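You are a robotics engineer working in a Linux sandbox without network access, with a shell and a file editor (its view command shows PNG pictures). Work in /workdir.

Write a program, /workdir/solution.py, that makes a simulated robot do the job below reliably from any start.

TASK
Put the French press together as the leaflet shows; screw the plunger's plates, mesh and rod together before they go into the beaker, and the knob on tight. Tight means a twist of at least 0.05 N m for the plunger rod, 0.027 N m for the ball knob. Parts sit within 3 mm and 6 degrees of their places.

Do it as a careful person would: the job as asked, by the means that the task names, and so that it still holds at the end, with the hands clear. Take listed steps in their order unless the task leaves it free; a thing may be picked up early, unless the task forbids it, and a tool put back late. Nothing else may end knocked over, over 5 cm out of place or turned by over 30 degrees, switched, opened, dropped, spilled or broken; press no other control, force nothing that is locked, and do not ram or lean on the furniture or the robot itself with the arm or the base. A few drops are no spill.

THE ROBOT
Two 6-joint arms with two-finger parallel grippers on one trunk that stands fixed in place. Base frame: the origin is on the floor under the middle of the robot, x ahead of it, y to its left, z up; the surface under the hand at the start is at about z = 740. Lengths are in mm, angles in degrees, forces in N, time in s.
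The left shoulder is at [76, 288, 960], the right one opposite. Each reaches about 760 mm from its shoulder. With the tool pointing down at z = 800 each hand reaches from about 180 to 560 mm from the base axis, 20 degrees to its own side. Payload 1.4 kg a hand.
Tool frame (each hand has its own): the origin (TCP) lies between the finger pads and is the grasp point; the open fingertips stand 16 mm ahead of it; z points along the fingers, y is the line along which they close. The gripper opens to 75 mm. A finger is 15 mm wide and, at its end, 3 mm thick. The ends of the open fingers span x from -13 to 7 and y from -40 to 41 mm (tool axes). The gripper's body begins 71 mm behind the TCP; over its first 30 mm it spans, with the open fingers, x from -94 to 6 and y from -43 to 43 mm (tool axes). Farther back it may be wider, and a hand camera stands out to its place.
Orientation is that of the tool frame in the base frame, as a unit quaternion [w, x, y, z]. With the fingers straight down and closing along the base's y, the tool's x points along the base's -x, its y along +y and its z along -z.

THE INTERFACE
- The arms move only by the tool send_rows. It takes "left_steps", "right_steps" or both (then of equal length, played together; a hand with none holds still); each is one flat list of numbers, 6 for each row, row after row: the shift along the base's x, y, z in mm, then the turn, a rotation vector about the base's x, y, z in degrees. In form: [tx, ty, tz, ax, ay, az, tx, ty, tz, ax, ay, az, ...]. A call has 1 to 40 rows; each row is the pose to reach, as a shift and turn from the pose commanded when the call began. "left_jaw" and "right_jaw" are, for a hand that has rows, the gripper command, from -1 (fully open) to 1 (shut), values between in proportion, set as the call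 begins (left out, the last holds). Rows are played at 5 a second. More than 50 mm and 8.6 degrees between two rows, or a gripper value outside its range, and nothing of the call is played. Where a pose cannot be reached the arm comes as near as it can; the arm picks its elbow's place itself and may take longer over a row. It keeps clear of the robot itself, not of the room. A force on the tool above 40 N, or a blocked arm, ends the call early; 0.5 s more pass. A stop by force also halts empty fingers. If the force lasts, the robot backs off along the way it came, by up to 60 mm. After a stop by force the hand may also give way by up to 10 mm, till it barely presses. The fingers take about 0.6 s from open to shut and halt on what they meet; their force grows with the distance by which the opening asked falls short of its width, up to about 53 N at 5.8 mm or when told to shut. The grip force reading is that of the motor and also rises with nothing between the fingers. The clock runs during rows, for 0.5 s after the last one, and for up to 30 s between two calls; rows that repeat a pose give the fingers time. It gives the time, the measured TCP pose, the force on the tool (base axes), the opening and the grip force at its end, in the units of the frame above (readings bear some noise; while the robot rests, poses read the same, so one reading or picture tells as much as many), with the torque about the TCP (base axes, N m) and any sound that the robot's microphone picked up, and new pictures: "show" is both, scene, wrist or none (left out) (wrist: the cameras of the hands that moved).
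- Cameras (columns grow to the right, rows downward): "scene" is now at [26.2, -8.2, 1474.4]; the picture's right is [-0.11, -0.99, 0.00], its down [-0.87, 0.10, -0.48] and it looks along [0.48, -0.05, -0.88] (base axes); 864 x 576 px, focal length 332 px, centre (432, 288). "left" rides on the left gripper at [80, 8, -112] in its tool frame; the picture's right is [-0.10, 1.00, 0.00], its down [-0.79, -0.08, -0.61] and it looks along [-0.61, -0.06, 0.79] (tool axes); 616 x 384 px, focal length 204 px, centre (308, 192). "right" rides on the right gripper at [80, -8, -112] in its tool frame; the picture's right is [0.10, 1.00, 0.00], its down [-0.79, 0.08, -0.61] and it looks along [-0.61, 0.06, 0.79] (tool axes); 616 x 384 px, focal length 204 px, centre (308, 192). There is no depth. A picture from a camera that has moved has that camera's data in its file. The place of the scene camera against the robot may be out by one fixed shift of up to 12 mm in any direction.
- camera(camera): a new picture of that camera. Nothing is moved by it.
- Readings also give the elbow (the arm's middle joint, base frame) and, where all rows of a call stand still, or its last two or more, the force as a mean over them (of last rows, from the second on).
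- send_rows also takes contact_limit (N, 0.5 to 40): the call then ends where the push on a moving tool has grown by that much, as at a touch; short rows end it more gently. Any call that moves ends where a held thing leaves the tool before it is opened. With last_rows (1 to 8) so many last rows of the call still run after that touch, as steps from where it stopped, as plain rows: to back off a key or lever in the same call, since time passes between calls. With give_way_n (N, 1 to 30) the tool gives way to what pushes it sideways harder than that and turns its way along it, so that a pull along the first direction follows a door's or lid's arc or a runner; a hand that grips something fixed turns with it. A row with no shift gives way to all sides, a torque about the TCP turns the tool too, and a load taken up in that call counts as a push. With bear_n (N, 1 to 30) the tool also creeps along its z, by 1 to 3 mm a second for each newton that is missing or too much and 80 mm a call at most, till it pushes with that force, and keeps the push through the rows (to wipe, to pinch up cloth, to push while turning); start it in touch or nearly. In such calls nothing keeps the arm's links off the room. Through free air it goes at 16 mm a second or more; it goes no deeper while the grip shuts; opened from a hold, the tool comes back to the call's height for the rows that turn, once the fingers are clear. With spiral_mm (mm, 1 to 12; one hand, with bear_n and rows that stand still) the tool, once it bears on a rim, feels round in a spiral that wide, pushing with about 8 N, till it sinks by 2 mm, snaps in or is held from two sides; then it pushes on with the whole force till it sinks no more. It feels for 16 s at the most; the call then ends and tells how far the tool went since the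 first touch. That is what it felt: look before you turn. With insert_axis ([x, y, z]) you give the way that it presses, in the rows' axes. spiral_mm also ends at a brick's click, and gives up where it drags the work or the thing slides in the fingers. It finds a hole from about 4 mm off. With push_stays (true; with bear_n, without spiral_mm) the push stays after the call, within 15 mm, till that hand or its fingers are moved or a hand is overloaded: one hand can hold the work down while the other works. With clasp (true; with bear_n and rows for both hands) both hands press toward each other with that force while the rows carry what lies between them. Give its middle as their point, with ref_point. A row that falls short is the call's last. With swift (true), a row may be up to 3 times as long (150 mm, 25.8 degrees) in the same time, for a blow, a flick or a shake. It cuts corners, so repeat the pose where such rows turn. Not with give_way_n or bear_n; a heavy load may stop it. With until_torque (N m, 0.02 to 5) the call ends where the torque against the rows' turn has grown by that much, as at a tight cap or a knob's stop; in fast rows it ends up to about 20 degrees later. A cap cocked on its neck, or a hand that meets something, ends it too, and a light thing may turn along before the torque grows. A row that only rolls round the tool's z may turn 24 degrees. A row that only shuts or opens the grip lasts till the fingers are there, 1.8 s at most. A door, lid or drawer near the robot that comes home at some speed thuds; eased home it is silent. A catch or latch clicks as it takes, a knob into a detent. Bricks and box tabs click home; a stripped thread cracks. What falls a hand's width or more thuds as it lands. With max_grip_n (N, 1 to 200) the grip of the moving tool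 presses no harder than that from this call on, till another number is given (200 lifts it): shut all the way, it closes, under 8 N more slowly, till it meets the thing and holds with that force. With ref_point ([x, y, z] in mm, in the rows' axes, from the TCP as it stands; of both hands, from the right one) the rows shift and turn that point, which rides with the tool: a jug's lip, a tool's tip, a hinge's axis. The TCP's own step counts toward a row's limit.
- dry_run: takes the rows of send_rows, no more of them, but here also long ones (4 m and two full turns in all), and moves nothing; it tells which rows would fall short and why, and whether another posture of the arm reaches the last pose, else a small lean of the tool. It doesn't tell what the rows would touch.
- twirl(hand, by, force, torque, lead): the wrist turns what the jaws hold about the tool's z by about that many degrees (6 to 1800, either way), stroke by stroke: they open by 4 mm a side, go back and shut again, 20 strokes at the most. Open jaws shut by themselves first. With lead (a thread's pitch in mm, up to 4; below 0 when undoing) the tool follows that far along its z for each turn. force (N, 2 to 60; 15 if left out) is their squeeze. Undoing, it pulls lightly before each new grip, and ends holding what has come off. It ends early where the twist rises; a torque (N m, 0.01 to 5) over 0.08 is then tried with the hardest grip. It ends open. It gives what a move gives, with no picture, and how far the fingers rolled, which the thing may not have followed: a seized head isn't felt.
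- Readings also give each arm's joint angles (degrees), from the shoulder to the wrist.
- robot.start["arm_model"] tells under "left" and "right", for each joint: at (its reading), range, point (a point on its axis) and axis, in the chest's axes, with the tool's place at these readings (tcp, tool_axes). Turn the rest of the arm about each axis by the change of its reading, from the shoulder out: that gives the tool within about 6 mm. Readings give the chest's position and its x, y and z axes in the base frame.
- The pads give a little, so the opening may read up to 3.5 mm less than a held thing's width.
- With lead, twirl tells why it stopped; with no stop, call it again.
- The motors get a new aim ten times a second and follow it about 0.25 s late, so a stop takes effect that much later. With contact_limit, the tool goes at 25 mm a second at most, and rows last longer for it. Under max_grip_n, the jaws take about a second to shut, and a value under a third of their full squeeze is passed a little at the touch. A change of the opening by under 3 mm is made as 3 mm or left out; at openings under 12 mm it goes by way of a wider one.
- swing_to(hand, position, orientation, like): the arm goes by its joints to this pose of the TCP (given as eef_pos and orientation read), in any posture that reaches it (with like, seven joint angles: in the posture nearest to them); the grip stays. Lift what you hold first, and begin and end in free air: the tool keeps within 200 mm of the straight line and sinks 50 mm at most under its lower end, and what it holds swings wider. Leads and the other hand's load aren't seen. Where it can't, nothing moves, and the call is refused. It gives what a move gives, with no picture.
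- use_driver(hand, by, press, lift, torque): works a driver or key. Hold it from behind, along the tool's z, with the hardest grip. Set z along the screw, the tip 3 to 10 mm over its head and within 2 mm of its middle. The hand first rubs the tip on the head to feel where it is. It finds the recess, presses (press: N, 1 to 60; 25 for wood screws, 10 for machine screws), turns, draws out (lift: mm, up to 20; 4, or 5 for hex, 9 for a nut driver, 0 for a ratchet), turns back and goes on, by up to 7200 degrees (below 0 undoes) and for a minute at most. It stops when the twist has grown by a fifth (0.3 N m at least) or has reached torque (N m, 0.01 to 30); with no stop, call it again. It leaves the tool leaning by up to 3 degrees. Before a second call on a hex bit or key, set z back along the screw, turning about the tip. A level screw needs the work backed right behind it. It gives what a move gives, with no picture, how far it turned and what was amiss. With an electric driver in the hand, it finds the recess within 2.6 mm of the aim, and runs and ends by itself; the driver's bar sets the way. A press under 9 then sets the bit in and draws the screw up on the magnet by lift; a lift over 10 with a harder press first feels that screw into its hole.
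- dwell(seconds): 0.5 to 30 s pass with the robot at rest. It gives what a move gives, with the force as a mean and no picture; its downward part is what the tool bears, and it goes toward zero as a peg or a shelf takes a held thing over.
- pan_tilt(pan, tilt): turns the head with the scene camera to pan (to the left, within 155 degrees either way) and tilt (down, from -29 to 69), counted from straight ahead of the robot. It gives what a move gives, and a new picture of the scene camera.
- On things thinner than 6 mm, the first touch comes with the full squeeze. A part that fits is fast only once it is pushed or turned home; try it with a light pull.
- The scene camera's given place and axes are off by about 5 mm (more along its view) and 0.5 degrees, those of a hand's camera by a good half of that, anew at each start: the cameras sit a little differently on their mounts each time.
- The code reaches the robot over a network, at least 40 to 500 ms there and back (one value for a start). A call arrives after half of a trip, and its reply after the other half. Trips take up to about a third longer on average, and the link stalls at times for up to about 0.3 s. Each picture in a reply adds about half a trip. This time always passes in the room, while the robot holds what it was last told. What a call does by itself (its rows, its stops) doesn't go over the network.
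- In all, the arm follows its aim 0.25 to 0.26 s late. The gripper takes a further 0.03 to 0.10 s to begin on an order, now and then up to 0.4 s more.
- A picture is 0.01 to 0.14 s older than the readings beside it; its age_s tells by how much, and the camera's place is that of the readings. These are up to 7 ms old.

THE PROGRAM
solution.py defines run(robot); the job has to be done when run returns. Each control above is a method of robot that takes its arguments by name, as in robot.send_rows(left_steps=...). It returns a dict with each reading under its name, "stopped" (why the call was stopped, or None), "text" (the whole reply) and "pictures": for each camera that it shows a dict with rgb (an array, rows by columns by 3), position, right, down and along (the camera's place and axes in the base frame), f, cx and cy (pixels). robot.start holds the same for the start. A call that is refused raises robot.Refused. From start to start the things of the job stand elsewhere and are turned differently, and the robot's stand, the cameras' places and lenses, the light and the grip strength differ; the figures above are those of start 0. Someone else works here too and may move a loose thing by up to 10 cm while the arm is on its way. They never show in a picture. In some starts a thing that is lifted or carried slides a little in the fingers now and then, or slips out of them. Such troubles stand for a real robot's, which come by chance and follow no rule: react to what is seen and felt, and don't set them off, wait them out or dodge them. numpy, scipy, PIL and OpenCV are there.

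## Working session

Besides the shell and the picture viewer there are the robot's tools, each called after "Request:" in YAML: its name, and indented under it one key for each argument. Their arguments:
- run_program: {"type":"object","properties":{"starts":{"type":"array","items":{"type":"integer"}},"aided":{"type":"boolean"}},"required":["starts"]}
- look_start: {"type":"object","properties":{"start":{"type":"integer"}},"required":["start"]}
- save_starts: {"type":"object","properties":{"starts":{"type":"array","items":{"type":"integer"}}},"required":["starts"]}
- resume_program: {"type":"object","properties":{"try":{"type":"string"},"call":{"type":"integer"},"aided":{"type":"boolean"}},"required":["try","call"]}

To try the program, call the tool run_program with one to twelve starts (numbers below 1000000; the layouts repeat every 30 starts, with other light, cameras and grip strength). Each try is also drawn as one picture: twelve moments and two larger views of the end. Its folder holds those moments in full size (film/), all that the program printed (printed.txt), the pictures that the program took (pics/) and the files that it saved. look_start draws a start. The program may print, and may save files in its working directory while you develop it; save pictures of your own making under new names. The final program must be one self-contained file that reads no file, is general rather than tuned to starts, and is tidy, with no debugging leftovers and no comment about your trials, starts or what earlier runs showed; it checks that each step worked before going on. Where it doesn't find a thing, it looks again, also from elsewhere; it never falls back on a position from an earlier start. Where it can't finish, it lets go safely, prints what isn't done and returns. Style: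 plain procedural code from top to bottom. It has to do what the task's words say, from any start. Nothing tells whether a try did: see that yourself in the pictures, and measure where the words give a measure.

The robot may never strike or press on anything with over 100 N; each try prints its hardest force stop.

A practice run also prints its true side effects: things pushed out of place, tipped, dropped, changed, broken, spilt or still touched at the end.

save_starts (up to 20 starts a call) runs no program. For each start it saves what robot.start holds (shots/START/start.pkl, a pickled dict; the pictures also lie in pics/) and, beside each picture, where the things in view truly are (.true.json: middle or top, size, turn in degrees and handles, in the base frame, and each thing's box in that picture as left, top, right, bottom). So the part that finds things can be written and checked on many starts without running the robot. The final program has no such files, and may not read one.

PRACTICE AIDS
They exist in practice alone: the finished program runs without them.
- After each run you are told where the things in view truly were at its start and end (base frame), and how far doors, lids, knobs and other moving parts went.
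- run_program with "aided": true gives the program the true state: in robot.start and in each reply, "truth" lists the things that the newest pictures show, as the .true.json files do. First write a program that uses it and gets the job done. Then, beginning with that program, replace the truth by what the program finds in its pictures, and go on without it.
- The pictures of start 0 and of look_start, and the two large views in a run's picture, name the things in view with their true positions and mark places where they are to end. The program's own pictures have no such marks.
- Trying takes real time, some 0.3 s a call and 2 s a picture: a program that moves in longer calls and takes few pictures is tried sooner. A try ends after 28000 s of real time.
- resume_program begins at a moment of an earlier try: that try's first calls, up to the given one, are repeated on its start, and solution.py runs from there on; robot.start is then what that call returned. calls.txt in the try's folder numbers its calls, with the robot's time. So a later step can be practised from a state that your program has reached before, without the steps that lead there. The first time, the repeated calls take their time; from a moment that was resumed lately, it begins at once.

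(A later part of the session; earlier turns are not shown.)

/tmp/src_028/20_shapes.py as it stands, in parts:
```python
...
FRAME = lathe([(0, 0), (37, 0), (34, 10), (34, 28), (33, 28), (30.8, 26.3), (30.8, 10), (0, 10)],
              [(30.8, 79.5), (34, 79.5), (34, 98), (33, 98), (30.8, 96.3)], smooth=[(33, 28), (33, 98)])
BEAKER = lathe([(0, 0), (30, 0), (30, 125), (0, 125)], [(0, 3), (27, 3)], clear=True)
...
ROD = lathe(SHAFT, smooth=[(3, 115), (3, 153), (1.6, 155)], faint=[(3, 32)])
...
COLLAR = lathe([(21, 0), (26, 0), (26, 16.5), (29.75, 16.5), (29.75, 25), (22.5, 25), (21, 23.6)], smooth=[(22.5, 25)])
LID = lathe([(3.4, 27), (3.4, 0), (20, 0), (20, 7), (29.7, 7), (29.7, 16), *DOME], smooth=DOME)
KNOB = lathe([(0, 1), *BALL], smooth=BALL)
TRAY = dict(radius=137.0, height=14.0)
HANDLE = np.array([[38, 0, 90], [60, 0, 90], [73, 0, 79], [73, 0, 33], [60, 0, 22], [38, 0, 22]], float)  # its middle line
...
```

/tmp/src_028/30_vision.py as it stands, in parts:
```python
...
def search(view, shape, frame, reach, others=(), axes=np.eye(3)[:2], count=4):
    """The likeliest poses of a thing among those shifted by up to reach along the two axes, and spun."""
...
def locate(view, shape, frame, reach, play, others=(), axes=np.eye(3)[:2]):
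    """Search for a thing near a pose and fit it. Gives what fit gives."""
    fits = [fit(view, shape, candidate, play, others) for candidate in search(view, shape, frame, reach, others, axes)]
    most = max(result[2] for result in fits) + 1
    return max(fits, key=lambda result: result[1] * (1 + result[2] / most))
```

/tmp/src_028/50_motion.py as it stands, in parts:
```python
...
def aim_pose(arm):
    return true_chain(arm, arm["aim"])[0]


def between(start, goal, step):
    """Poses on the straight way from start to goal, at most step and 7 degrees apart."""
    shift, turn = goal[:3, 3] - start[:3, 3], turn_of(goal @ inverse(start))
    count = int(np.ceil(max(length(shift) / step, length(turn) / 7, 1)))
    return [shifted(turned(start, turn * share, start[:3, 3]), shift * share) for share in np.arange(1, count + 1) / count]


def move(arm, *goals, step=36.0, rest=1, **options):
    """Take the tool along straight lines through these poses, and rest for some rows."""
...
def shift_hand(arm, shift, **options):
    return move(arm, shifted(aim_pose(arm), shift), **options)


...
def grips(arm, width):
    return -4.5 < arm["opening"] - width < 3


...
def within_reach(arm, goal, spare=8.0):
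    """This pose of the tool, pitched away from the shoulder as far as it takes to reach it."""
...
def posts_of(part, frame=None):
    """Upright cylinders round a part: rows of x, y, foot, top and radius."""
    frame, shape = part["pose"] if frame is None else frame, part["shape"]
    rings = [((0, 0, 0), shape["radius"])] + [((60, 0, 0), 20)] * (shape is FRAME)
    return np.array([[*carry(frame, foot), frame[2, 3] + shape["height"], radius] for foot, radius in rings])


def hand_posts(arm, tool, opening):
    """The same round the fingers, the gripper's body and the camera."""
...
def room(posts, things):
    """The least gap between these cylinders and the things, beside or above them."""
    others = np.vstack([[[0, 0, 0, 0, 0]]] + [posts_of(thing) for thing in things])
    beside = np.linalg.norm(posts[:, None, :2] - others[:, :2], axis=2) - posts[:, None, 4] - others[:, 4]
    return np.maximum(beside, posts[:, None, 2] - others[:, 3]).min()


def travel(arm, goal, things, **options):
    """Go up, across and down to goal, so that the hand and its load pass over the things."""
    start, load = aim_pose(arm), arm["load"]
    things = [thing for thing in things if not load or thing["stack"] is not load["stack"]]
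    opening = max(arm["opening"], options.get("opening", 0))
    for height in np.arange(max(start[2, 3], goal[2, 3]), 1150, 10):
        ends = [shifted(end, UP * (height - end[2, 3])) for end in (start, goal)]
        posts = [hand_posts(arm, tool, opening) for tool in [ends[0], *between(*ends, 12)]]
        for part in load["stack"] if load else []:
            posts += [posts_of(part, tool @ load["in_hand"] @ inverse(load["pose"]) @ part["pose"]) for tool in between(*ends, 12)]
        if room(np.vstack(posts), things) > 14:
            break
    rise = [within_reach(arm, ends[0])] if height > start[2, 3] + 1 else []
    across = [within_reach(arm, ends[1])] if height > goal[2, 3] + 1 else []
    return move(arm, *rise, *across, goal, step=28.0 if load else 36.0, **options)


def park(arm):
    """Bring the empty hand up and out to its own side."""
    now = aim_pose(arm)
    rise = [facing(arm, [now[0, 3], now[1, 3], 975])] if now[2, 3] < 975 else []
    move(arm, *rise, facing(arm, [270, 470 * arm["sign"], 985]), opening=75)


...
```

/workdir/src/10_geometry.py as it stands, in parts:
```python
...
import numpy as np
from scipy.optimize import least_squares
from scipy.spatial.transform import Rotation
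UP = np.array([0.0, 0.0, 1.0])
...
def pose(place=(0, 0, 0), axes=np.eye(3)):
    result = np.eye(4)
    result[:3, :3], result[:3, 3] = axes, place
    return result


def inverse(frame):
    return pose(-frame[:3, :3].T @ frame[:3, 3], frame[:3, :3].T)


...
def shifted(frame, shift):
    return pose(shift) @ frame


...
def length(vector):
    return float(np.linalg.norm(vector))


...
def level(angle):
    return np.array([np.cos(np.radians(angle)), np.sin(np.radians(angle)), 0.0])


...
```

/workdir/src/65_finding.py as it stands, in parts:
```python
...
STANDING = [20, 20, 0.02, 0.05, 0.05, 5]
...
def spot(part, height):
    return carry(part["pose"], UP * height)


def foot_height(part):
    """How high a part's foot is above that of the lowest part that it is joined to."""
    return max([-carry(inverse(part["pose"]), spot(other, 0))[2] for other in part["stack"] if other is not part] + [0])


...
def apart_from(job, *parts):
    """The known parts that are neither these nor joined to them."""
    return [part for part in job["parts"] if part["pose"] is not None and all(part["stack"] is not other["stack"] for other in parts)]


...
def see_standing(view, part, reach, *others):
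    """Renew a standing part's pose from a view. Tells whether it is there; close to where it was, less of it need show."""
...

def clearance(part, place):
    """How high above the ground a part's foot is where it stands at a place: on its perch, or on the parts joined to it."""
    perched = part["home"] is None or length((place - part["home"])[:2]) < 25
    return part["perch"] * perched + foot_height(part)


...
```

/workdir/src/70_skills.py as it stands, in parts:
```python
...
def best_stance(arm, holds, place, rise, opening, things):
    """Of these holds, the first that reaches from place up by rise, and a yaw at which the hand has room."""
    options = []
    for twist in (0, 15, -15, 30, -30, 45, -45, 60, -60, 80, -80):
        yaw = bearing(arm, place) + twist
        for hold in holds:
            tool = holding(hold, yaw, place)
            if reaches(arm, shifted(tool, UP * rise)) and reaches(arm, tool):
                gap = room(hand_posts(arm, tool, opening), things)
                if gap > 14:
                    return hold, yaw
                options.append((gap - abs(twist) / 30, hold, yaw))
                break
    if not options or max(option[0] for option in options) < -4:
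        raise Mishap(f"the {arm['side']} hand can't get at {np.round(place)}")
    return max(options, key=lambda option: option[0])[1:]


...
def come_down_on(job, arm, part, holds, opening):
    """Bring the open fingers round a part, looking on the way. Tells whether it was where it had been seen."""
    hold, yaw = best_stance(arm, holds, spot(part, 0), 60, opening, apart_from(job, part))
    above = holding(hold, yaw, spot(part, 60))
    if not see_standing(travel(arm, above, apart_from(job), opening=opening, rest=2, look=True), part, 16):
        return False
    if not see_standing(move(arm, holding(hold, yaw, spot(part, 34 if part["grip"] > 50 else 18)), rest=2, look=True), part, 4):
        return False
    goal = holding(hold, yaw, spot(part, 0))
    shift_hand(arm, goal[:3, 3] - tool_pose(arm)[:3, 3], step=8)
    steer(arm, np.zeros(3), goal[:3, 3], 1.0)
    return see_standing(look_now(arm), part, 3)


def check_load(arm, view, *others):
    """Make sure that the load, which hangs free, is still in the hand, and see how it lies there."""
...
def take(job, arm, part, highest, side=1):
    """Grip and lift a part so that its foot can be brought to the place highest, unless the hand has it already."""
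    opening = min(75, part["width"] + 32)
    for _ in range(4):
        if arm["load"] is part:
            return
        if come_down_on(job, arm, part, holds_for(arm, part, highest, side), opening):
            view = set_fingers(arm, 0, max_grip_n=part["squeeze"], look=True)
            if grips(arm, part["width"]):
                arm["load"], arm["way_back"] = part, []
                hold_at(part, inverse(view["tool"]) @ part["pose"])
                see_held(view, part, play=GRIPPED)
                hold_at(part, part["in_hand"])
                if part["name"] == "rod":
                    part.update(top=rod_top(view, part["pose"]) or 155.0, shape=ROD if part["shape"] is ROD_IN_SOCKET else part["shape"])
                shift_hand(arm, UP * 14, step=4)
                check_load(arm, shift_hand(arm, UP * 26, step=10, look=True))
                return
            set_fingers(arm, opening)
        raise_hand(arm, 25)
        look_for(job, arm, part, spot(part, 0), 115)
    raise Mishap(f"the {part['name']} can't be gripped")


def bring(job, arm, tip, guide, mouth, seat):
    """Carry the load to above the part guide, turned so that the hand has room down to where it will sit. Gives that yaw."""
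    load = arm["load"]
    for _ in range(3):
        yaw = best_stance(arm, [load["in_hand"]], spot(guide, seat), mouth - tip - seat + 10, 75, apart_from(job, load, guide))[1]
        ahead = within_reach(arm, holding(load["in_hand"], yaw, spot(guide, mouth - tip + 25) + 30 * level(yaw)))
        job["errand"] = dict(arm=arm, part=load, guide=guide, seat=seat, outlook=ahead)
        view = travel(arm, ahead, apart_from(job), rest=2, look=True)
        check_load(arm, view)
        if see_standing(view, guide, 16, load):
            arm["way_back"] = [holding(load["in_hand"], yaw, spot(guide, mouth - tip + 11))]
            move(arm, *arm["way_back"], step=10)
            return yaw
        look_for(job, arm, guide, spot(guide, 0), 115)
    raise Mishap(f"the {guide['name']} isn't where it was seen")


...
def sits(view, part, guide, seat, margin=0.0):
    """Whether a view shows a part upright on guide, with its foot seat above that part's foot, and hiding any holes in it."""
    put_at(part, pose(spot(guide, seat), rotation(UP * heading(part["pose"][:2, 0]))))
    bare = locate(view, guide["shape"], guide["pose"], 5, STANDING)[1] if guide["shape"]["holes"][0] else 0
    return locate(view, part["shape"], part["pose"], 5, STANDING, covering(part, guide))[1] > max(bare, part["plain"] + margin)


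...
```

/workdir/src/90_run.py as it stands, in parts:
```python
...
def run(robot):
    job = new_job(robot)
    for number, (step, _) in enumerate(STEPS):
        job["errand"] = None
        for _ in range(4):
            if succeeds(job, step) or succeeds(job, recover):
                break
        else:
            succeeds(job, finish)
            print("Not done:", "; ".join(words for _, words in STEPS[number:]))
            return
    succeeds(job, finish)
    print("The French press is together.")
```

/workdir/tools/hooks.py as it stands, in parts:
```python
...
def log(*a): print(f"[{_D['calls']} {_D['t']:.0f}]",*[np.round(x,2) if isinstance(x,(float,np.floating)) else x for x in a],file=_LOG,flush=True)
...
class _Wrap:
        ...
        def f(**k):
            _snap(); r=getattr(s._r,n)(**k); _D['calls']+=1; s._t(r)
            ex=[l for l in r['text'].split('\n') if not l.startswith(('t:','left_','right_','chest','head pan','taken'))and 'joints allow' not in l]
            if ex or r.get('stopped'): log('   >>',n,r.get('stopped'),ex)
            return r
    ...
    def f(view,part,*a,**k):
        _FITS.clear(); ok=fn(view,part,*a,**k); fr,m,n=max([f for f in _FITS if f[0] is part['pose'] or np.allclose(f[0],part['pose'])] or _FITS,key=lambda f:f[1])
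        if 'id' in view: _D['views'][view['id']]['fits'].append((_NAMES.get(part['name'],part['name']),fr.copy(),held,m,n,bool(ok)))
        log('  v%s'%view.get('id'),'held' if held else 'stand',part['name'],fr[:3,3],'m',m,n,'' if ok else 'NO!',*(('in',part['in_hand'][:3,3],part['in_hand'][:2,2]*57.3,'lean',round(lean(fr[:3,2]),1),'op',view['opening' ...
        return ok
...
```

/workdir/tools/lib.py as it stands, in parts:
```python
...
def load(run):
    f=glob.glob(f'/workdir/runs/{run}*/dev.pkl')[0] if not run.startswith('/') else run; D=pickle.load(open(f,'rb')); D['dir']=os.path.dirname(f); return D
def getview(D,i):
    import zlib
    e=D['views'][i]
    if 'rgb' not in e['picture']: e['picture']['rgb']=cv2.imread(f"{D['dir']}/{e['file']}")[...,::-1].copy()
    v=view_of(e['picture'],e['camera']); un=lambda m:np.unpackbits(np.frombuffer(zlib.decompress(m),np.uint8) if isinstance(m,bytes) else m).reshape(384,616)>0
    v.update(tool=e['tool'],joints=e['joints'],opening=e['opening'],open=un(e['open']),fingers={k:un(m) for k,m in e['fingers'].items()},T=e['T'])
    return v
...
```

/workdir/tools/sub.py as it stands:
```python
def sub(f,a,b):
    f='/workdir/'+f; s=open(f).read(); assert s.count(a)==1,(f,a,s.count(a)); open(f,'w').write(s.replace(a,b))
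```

```bash
cd /workdir && cat /tmp/sits.py; cat tools/lib.py; cat tools/T; cat /tmp/dropviews.py; cat exp/drops.py; ls runs | tail -30
```

```text
exec(open('/workdir/tools/lib.py').read())
import collections,re
R=collections.defaultdict(list)
for run in sorted(glob.glob('/workdir/runs/028*')):
    try: D=load(os.path.basename(run))
    except Exception: continue
    L=open(run+'/log.txt').read().split('\n')
    # view after each let_go
    ev={}
    for k,l in enumerate(L):
        m=re.search(r'\] ([A-Z_]+) ',l)
        if m:
            c=int(l[1:].split()[0]); ev[m.group(1)]=max(i for i,v in enumerate(D['views']) if v['call']<=c) if any(v['call']<=c for v in D['views']) else None
    def test(i,shape,guide,gshape,seat,cov):
        v=getview(D,i); f=[x for x in D['views'][i]['fits'] if not x[2]]
        if not f: return None
        n,fr=f[-1][:2]; base=pose([fr[0,3],fr[1,3],guide])
        p=shifted(base,UP*seat)
        return round(locate(v,shape,p,5,STANDING,[(s,shifted(base,UP*h)) for s,h in cov])[1],2)
    fb=[(FRAME,0),(BEAKER,10)]
    for name,sh,g,seat,cov,before,after in [('beaker',BEAKER,740,10,[(FRAME,0)],'FETCH_FRAME','SEAT_BEAKER'),('plunger',PLUNGER,740,31,fb,'SEAT_BEAKER','SINK_PLUNGER'),
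        ('collar',COLLAR,740,118.5,fb+[(ROD,31)],'SINK_PLUNGER','SEAT_COLLAR'),('lid',LID,740,136.5,fb+[(ROD,31),(COLLAR,118.5)],'SEAT_COLLAR','SEAT_LID'),
        ('knob',KNOB,740,176.5,fb+[(ROD,31),(COLLAR,118.5),(LID,136.5)],'SEAT_LID','SCREW_KNOB'),('rod',ROD,744,18,[(SPRING,12)],'STACK_SPRING_PLATE','SCREW_ROD')]:
        if before in ev and after in ev:
            R[name].append((test(ev[before],sh,g,None,seat,cov),test(ev[after],sh,g,None,seat,cov)))
for n,r in R.items(): print(n,'absent',[a for a,b in r],'present',[b for a,b in r])
import glob,pickle,sys,os
for _f in sorted(glob.glob('/workdir/src/*.py')): exec(compile(open(_f).read(),_f,'exec'))
np.set_printoptions(precision=2,suppress=True,linewidth=200)
SH={'copper frame':FRAME,'glass beaker':BEAKER,'bottom plate':PLATE,'mesh disc':MESH,'spring plate':SPRING,'plunger rod':ROD,'strainer collar':COLLAR,'copper lid':LID,'ball knob':KNOB,'blue tray':TRAY,'teal tray':TRAY}
def tpose(t):
    c=np.array([*t['centre'][:2],t['foot_top_z'][0]],float)
    if t['name']=='copper frame': c-=21*level(t['yaw'])
    return pose(c,rotation(UP*t['yaw']))
def overlay(view,items,k=5,pad=10,size=None):
    "items: (shape,frame,others)"
    P=[]
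    for it in items:
        pts,d=edges_of(it[0],it[1],view,it[2] if len(it)>2 else ())
        pl,px,n,seen=edge_lines(view,it[1],pts,d); P.append(px[seen])
    A=np.vstack(P)
    if len(A)==0: return np.zeros((20,20,3),np.uint8)
    lo=np.floor(A.min(0)-pad); hi=A.max(0)+pad
    if size: k=size/max(hi-lo)
    M=np.array([[1/k,0,lo[0]],[0,1/k,lo[1]]])
    im=cv2.warpAffine(view['image'],M,tuple(((hi-lo)*k).astype(int)),flags=cv2.INTER_CUBIC|cv2.WARP_INVERSE_MAP)
    im=np.ascontiguousarray((255*(np.clip(im,0,255)/255)**.7).astype(np.uint8)[...,::-1])
    for px,c in zip(P,[(0,255,0),(0,0,255),(255,0,255),(0,255,255)]*3):
        for p in (px-lo)*k: cv2.circle(im,(int(p[0]*4),int(p[1]*4)),4,c,-1,cv2.LINE_AA,2)
    return np.ascontiguousarray(im[::-1,::-1])
def sheet(ims,W=1800):
    rows=[[]];w=0
    for i in ims:
        if w+i.shape[1]>W and rows[-1]: rows.append([]);w=0
        rows[-1].append(i);w+=i.shape[1]+2
    R=[np.hstack([cv2.copyMakeBorder(i,0,max(j.shape[0] for j in r)-i.shape[0]+2,0,2,0) for i in r]) for r in rows]
    return np.vstack([cv2.copyMakeBorder(r,0,0,0,max(j.shape[1] for j in R)-r.shape[1],0) for r in R])
def label(im,t): cv2.putText(im,t,(2,12),0,.42,(0,255,255),1,cv2.LINE_AA); return im
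def load(run):
    f=glob.glob(f'/workdir/runs/{run}*/dev.pkl')[0] if not run.startswith('/') else run; D=pickle.load(open(f,'rb')); D['dir']=os.path.dirname(f); return D
def getview(D,i):
    import zlib
    e=D['views'][i]
    if 'rgb' not in e['picture']: e['picture']['rgb']=cv2.imread(f"{D['dir']}/{e['file']}")[...,::-1].copy()
    v=view_of(e['picture'],e['camera']); un=lambda m:np.unpackbits(np.frombuffer(zlib.decompress(m),np.uint8) if isinstance(m,bytes) else m).reshape(384,616)>0
    v.update(tool=e['tool'],joints=e['joints'],opening=e['opening'],open=un(e['open']),fingers={k:un(m) for k,m in e['fingers'].items()},T=e['T'])
    return v
_C={}
def refviews(tag,side=None):
    for (s,i),(t,sd,tool,cam) in pickle.load(open('/workdir/tools/ref010.pkl','rb')).items():
        if t==tag and side in(None,sd):
            if s not in _C: _C[s]=load(f'010_start{s}')
            v=getview(_C[s],i); v['tool']=tool; v['camera']=cam; v['T']=_C[s]['T']; v['s']=s; v['i']=i
            yield v
def crop(view,shape,frame,size=290,pad=8):
    pts,d=edges_of(shape,frame,view); A=project(view,carry(frame,pts)); lo=np.floor(A.min(0)-pad); hi=A.max(0)+pad; k=size/max(hi-lo)
    im=cv2.warpAffine(view['image'],np.array([[1/k,0,lo[0]],[0,1/k,lo[1]]]),tuple(((hi-lo)*k).astype(int)),flags=cv2.INTER_CUBIC|cv2.WARP_INVERSE_MAP)
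    return np.ascontiguousarray((255*(np.clip(im,0,255)/255)**.7).astype(np.uint8)[::-1,::-1,::-1])
#!/bin/bash
# tools/T RUN : pecks and tightening per start
for r in /workdir/runs/$1_*; do echo -n "$(basename $r | cut -c10-): "; awk '/ take /{p=substr($4,1,3); n=0} /feel_down/{n++} /thread_on/{if(n>1+(p=="kno"||(p=="rod"&&!rod)))printf "%s:%d ",p,n; if(p=="rod")rod=1; n=0} /!!!/{printf "!%s ",$4} /SLIDE/{printf "S-%s ",substr($5,1,3)} /crack/{printf "CRACK "} /thud/{printf "THUD "} /grip_at rod/{pre=$8} /the torque grew/{s=$0; sub(/.*stopped in row /,"",s); sub(/ .*/,"",s); row="r" s} / tighten rod/{if(!a++)printf "| R %s",pre; printf ">%s%s%s",$9,($7=="True"?"":"F"),row; row=""} /SCREW_ROD/{printf " "} /grip_at knob/{pre=$9} / tighten knob/{if(!b++)printf "| K %s",pre; printf ">%s%s%s",$10,($6=="True"?"":"F"),row; row=""}' $r/log.txt; echo; done
exec(open('/workdir/tools/lib.py').read())
import re
N={'beaker':'glass beaker','collar':'strainer collar','lid':'copper lid','knob':'ball knob','spring plate':'spring plate','mesh':'mesh disc','rod':'plunger rod'}
def cases():
    for run in sorted(glob.glob('/workdir/runs/030_*')):
        D=load(os.path.basename(run))
        for l in open(run+'/log.txt'):
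            m=re.match(r'\[(\d+) \d+\] OUT (.*?) (forced|the )',l)
            if m:
                c=int(m.group(1)); ids=[i for i,v in enumerate(D['views']) if v['call']<=c][-2:]
                yield D,os.path.basename(run)[-2:],m.group(2),ids,D['views'][ids[-1]]['T'][N[m.group(2)]]
if __name__=='__main__':
    ims=[]
    for D,s,n,ids,t in cases():
        if n in sys.argv[1:] and t['tilt']>5:
            v=getview(D,ids[0]); c=project(v,np.array(t['centre'],float)); h={'knob':20,'rod':70,'beaker':70}.get(n,36); size=200
            im=cv2.warpAffine(v['image'],np.array([[2*h/size,0,c[0]-h],[0,2*h/size,c[1]-h]]),(size,size),flags=cv2.INTER_CUBIC|cv2.WARP_INVERSE_MAP)
            ims.append(label(np.ascontiguousarray((255*(np.clip(im,0,255)/255)**.75).astype(np.uint8)[::-1,::-1,::-1]),f"{s} {n[:6]} t{t['tilt']}"))
    cv2.imwrite('/workdir/view/a.png',sheet(ims,1650))
_CUT=[None]
_plain_send=send
def send(arm,path,*a,**k):
    if _CUT[0] is not None and arm['load']:
        if len(path)>=_CUT[0]:
            _plain_send(arm,path[:max(1,_CUT[0])]); _CUT[0]=None
            log('DROP at',carry(tool_pose(arm),arm['load']['in_hand'][:3,3]))
            _plain_send(arm,[arm['aim']]*4,opening=min(75,arm['opening']+10))
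            raise Mishap('forced drop')
        _CUT[0]-=len(path)
    return _plain_send(arm,path,*a,**k)
def run(robot):
    job=new_job(robot); survey(job); fetch_frame(job)
    rng=np.random.default_rng(int(abs(robot.start['left_eef_pos'][0])*100))
    F=job['frame']; P=job['bottom plate']
    for name,side,guide,mouth,seat in [('beaker','right',F,98,10),('collar','right',F,186,118),('lid','right',F,186,136),('knob','right',F,186,176),('spring plate','left',P,30,12),('mesh','left',P,30,10),('rod','left',P,30,18)]:
        arm=job[side]; part=job[name]
        try:
            clear_away(job['left' if side=='right' else 'right'])
            _CUT[0]=int(rng.integers(5,{'left':18,'right':30}[side]))
            take(job,arm,part,spot(guide,mouth+15)); bring(job,arm,0,guide,mouth,seat)
            _CUT[0]=1; send(arm,[arm['aim']])
        except Mishap as e:
            _CUT[0]=None; arm['load']=None
            robot.dwell(seconds=2)
            for k in (0,1): 
                here=tool_pose(arm)[:3,3]; travel(arm,facing(arm,[*(here[:2]-[60*k,0]),985]),apart_from(job),opening=75,look=True)
            robot.camera(camera='scene')
            log('OUT',name,str(e)[:20],'|',truth(name))
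            part['pose']=None
    for a in ('left','right'): clear_away(job[a])
    robot.camera(camera='scene')
    for n in ['beaker','collar','lid','knob','spring plate','mesh','rod']: log('END',n,truth(n))
028_start35
028_start39
028_start42
028_start46
028_start48
028_start52
028_start57
028_start58
029_start66
029_start67
029_start68
029_start70
029_start73
029_start74
029_start75
029_start77
029_start79
029_start80
029_start81
029_start84
030_start60
030_start61
030_start62
030_start63
030_start64
030_start65
030_start69
030_start71
030_start72
030_start76
```

```bash
cd /workdir && cat > /tmp/bare.py <<'E'
exec(open('/workdir/tools/lib.py').read())
import re
for run in sorted(glob.glob('/workdir/runs/02[89]*')):
    try: D=load(os.path.basename(run))
    except Exception: continue
    L=open(run+'/log.txt').read().split('\n'); ev={}
    for k,l in enumerate(L):
        m=re.search(r'\] ([A-Z_]+) ',l)
        if m:
            c=int(l[1:].split()[0]); ev[m.group(1)]=max([i for i,v in enumerate(D['views']) if v['call']<=c]+[0])
    out=[]
    for e in ('SEAT_COLLAR','SEAT_LID'):
        if e not in ev: continue
        i=ev[e]; v=getview(D,i); f=[x for x in D['views'][i]['fits'] if not x[2]]
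        if not f: continue
        fr=f[-1][1]; base=pose([fr[0,3],fr[1,3],740]); fb=[(FRAME,base),(BEAKER,shifted(base,UP*10)),(ROD,shifted(base,UP*31))]
        lid=locate(v,LID,shifted(base,UP*136.5),5,STANDING,fb+[(COLLAR,shifted(base,UP*118.5))])[1]
        bare=locate(v,COLLAR,shifted(base,UP*118.5),5,STANDING)[1]
        out.append(f"{e[5:]} lid {lid:.2f} bare {bare:.2f}")
    print(os.path.basename(run),out)
E
python3 /tmp/bare.py
```

```text
028_start31 ['COLLAR lid 0.53 bare 0.83', 'LID lid 0.86 bare 0.38']
028_start32 ['COLLAR lid 0.47 bare 0.68', 'LID lid 0.86 bare 0.41']
028_start33 ['COLLAR lid 0.58 bare 0.75', 'LID lid 0.87 bare 0.38']
028_start34 ['COLLAR lid 0.43 bare 0.75', 'LID lid 0.86 bare 0.43']
028_start35 ['COLLAR lid 0.51 bare 0.83', 'LID lid 0.91 bare 0.42']
028_start42 ['COLLAR lid 0.45 bare 0.73', 'LID lid 0.83 bare 0.37']
028_start46 ['COLLAR lid 0.54 bare 0.73', 'LID lid 0.71 bare 0.42']
028_start48 ['COLLAR lid 0.52 bare 0.82', 'LID lid 0.91 bare 0.40']
028_start52 ['COLLAR lid 0.55 bare 0.82', 'LID lid 0.88 bare 0.47']
028_start57 ['COLLAR lid 0.48 bare 0.76', 'LID lid 0.90 bare 0.38']
028_start58 ['COLLAR lid 0.50 bare 0.71', 'LID lid 0.91 bare 0.46']
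029_start66 ['COLLAR lid 0.53 bare 0.79', 'LID lid 0.87 bare 0.39']
029_start67 ['COLLAR lid 0.60 bare 0.74', 'LID lid 0.74 bare 0.45']
029_start68 ['COLLAR lid 0.44 bare 0.67', 'LID lid 0.86 bare 0.44']
029_start70 ['COLLAR lid 0.47 bare 0.84', 'LID lid 0.89 bare 0.39']
029_start73 ['COLLAR lid 0.54 bare 0.80', 'LID lid 0.82 bare 0.42']
029_start74 ['COLLAR lid 0.56 bare 0.84', 'LID lid 0.88 bare 0.40']
029_start75 ['COLLAR lid 0.49 bare 0.76', 'LID lid 0.86 bare 0.38']
029_start77 ['COLLAR lid 0.48 bare 0.81', 'LID lid 0.91 bare 0.39']
029_start79 ['COLLAR lid 0.37 bare 0.69', 'LID lid 0.85 bare 0.37']
029_start80 ['COLLAR lid 0.45 bare 0.73', 'LID lid 0.90 bare 0.39']
029_start81 ['COLLAR lid 0.53 bare 0.81']
029_start84 ['COLLAR lid 0.46 bare 0.78', 'LID lid 0.90 bare 0.38']
```

```bash
cd /workdir && cp -r src /tmp/src_029 && cat > /tmp/e.py <<'E'
exec(open('tools/sub.py').read())
M='src/50_motion.py'
sub(M,'''    return -4.5 < arm["opening"] - width < 3
''','''    return -4.5 < arm["opening"] - width < 1.2
''')
sub(M,'''    """Upright cylinders round a part: rows of x, y, foot, top and radius."""
    frame, shape = part["pose"] if frame is None else frame, part["shape"]
    rings = [((0, 0, 0), shape["radius"])] + [((60, 0, 0), 20)] * (shape is FRAME)
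''','''    """Upright cylinders round a part, or along a tray's rim: rows of x, y, foot, top and radius."""
    frame, shape = part["pose"] if frame is None else frame, part["shape"]
    if shape is TRAY:
        rings = [(95 * level(side) + along * level(side + 90), 5) for side in (0, 90, 180, 270) for along in range(-95, 95, 5)]
    else:
        rings = [((0, 0, 0), shape["radius"])] + [((60, 0, 0), 20)] * (shape is FRAME)
''')
s=open(M).read()
a=s.index('def travel('); b=s.index('def park(')
s=s[:a]+'''def clear_height(arm, tool, opening, things, lowest):
    """The height, from lowest on, at which this pose of the tool leaves the hand and its load room among the things."""
    posts, load = [hand_posts(arm, tool, opening)], arm["load"]
    if load:
        posts += [posts_of(part, tool @ load["in_hand"] @ inverse(load["pose"]) @ part["pose"]) for part in load["stack"]]
    for height in np.arange(lowest, 1150, 10):
        if room(np.vstack(posts) + np.array([0, 0, 1, 1, 0]) * (height - tool[2, 3]), things) > 14:
            break
    return height


def travel(arm, goal, things, **options):
    """Go to goal so that the hand passes over the things. A load is kept as low as they allow."""
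    start, load = aim_pose(arm), arm["load"]
    things = [thing for thing in things if not load or thing["stack"] is not load["stack"]]
    opening, step = max(arm["opening"], options.get("opening", 0)), 28.0 if load else 36.0
    lowest = (min if load else max)(start[2, 3], goal[2, 3])
    ends = [shifted(end, UP * (lowest - end[2, 3])) for end in (start, goal)]
    way = [ends[0], *between(*ends, step - 2)]
    heights = maximum_filter1d([clear_height(arm, tool, opening, things, lowest) for tool in way], 3)
    heights = np.minimum(np.maximum.accumulate(heights), np.maximum.accumulate(heights[::-1])[::-1])
    corners = [within_reach(arm, shifted(tool, UP * (height - lowest))) for tool, height in zip(way, heights)]
    first, last = int(abs(heights[0] - start[2, 3]) < 1), len(way) - int(abs(heights[-1] - goal[2, 3]) < 1)
    return move(arm, *corners[first:last], goal, step=step, **options)


'''+s[b:]
open(M,'w').write(s)
sub('src/10_geometry.py','from scipy.optimize','from scipy.ndimage import maximum_filter1d\nfrom scipy.optimize')
E
python3 /tmp/e.py; grep -n "TRAY\[" src/*.py; grep -n '"radius"' src/*.py | cut -c1-150
```

```text
src/20_shapes.py:57:        middle = (100 - rounding) * outward + UP * (rounding if beyond > 0 else TRAY["height"] - rounding)
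src/50_motion.py:143:        rings = [((0, 0, 0), shape["radius"])] + [((60, 0, 0), 20)] * (shape is FRAME)
src/65_finding.py:96:        swing = view["tool"][:3, 1] * np.degrees(3.5 / max(shape["radius"], part["grip"]))
src/80_job.py:60:        gaps = np.linalg.norm((places - spot(other, 0))[:, :2], axis=1) - other["shape"]["radius"]
```

```bash
cd /workdir && cat > /tmp/e.py <<'E'
exec(open('tools/sub.py').read())
M='src/50_motion.py'
s=open(M).read()
a=s.index('def travel('); b=s.index('def park(')
s=s[:a]+'''def travel(arm, goal, things, **options):
    """Go to goal so that the hand passes over the things. A load is kept as low as they allow."""
    start, load = aim_pose(arm), arm["load"]
    things = [thing for thing in things if not load or thing["stack"] is not load["stack"]]
    opening = max(arm["opening"], options.get("opening", 0))
    lowest = (min if load else max)(start[2, 3], goal[2, 3])
    ends = [shifted(end, UP * (lowest - end[2, 3])) for end in (start, goal)]
    way = [ends[0], *between(*ends, 24)]
    heights = maximum_filter1d([clear_height(arm, tool, opening, things, lowest) for tool in way], 3)
    heights = np.minimum(np.maximum.accumulate(heights), np.maximum.accumulate(heights[::-1])[::-1])
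    heights = np.r_[start[2, 3], heights, goal[2, 3]]
    corners = [within_reach(arm, shifted(tool, UP * (heights[k + 1] - lowest))) for k, tool in enumerate(way) if np.ptp(heights[k:k + 3]) > 1]
    return move(arm, *corners, goal, step=28.0 if load else 36.0, **options)


'''+s[b:]
open(M,'w').write(s)
sub('src/20_shapes.py','TRAY = dict(radius=137.0, height=14.0)','TRAY = dict(height=14.0)')
K='src/70_skills.py'
sub(K,'''                gap = room(hand_posts(arm, tool, opening), things)
''','''                gap = room(np.vstack([hand_posts(arm, tool, opening - shut) for shut in (0, 15, 30)]), things)
''')
sub(K,'''    hold, yaw = best_stance(arm, holds, spot(part, 0), 60, opening, apart_from(job, part))
''','''    rims = [dict(shape=TRAY, pose=tray) for tray in job["trays"] if not at_home(part, spot(part, 0), 8)]
    hold, yaw = best_stance(arm, holds, spot(part, 0), 60, opening, apart_from(job, part) + rims)
''')
sub(K,'check_load(arm, shift_hand(arm, UP * 26, step=10, look=True))','check_load(arm, shift_hand(arm, UP * 21, step=10, look=True))')
sub(K,'''        job["errand"] = dict(arm=arm, part=load, guide=guide, seat=seat, outlook=ahead)
''','')
sub(K,'''        if see_standing(view, guide, 16, load):
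''','''        if see_standing(view, guide, 16, load):
            job["errand"] = dict(arm=arm, part=load, guide=guide, seat=seat, outlook=ahead)
''')
sub(K,'''with its foot seat above that part's foot, and hiding any holes in it."""''','''with its foot seat above that part's foot, and more plainly than what it is to cover."""''')
sub(K,'''if guide["shape"]["holes"][0] else 0''','''if guide["name"] in ("bottom plate", "spring plate", "collar") else 0''')
F='src/65_finding.py'
sub(F,'''def clearance(part, place):
    """How high above the ground a part's foot is where it stands at a place: on its perch, or on the parts joined to it."""
    perched = part["home"] is None or length((place - part["home"])[:2]) < 25
    return part["perch"] * perched + foot_height(part)
''','''def at_home(part, place, within):
    """Whether a place is that at which a part was first found."""
    return part["home"] is None or length((place - part["home"])[:2]) < within


def clearance(part, place):
    """How high above the ground a part's foot is where it stands at a place: on its perch, or on the parts joined to it."""
    return part["perch"] * at_home(part, place, 25) + foot_height(part)
''')
sub('src/90_run.py','''        job["errand"] = None
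        for _ in range(4):
''','''        for _ in range(4):
            job["errand"] = None
''')
E
python3 /tmp/e.py; python3 tools/build.py; python3 tools/names.py | grep -v unused; cat tools/build.py
```

```text
import glob,sys
s=''.join(open(f).read() for f in sorted(glob.glob('/workdir/src/*.py')))
for f in sys.argv[1:]: s+='\n'+open(f).read()
open('/workdir/solution.py','w').write(s.rstrip('\n')+'\n')
compile(s,'solution.py','exec')
```

```bash
cd /workdir && ls runs/029_start70 | grep -v '^v' | head; python3 - <<'E'
import pickle,glob
exec(open('/workdir/tools/lib.py').read())
import re
for run in sorted(glob.glob('runs/029_*'))[:3]:
    L=open(run+'/log.txt').read().split('\n')
    print([l[:60] for l in L if 'tighten rod' in l])
E
sed -n 1,3p runs/029_start70/calls.txt; grep -n "until_torque" runs/029_start70/calls.txt | head -3 | cut -c1-300; grep -ho "op [0-9.]* [0-9.]*" runs/02[45]*/log.txt | awk '$2>9 && $2<18' | sort | uniq -c | sort -k3n | head -30
```

```text
calls.txt
dev.pkl
film
film.png
log.txt
pics
printed.txt
solution.py
['[323 758] tighten rod spring plate True r-b -2 k-r -125 | 43', '[332 780] tighten rod spring plate True r-b -4 k-r -108 | 43', '[341 798] tighten rod spring plate True r-b -9 k-r -94 | 428']
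['[334 706] tighten rod spring plate True r-b -2 k-r -130 | 43', '[341 718] tighten rod spring plate True r-b -6 k-r -126 | 43', '[349 730] tighten rod spring plate True r-b -8 k-r -124 | 42']
['[412 782] tighten rod spring plate True r-b -3 k-r -150 | 47', '[419 793] tighten rod spring plate True r-b -6 k-r -146 | 47', '[426 805] tighten rod spring plate True r-b -9 k-r -143 | 47']
1 2.0 s send_rows
2 5.1 s send_rows
3 6.3 s pan_tilt
      6 op 12.6 
```

```bash
cd /workdir && python3 tools/build.py tools/hooks.py
```

```text
(no output)
```

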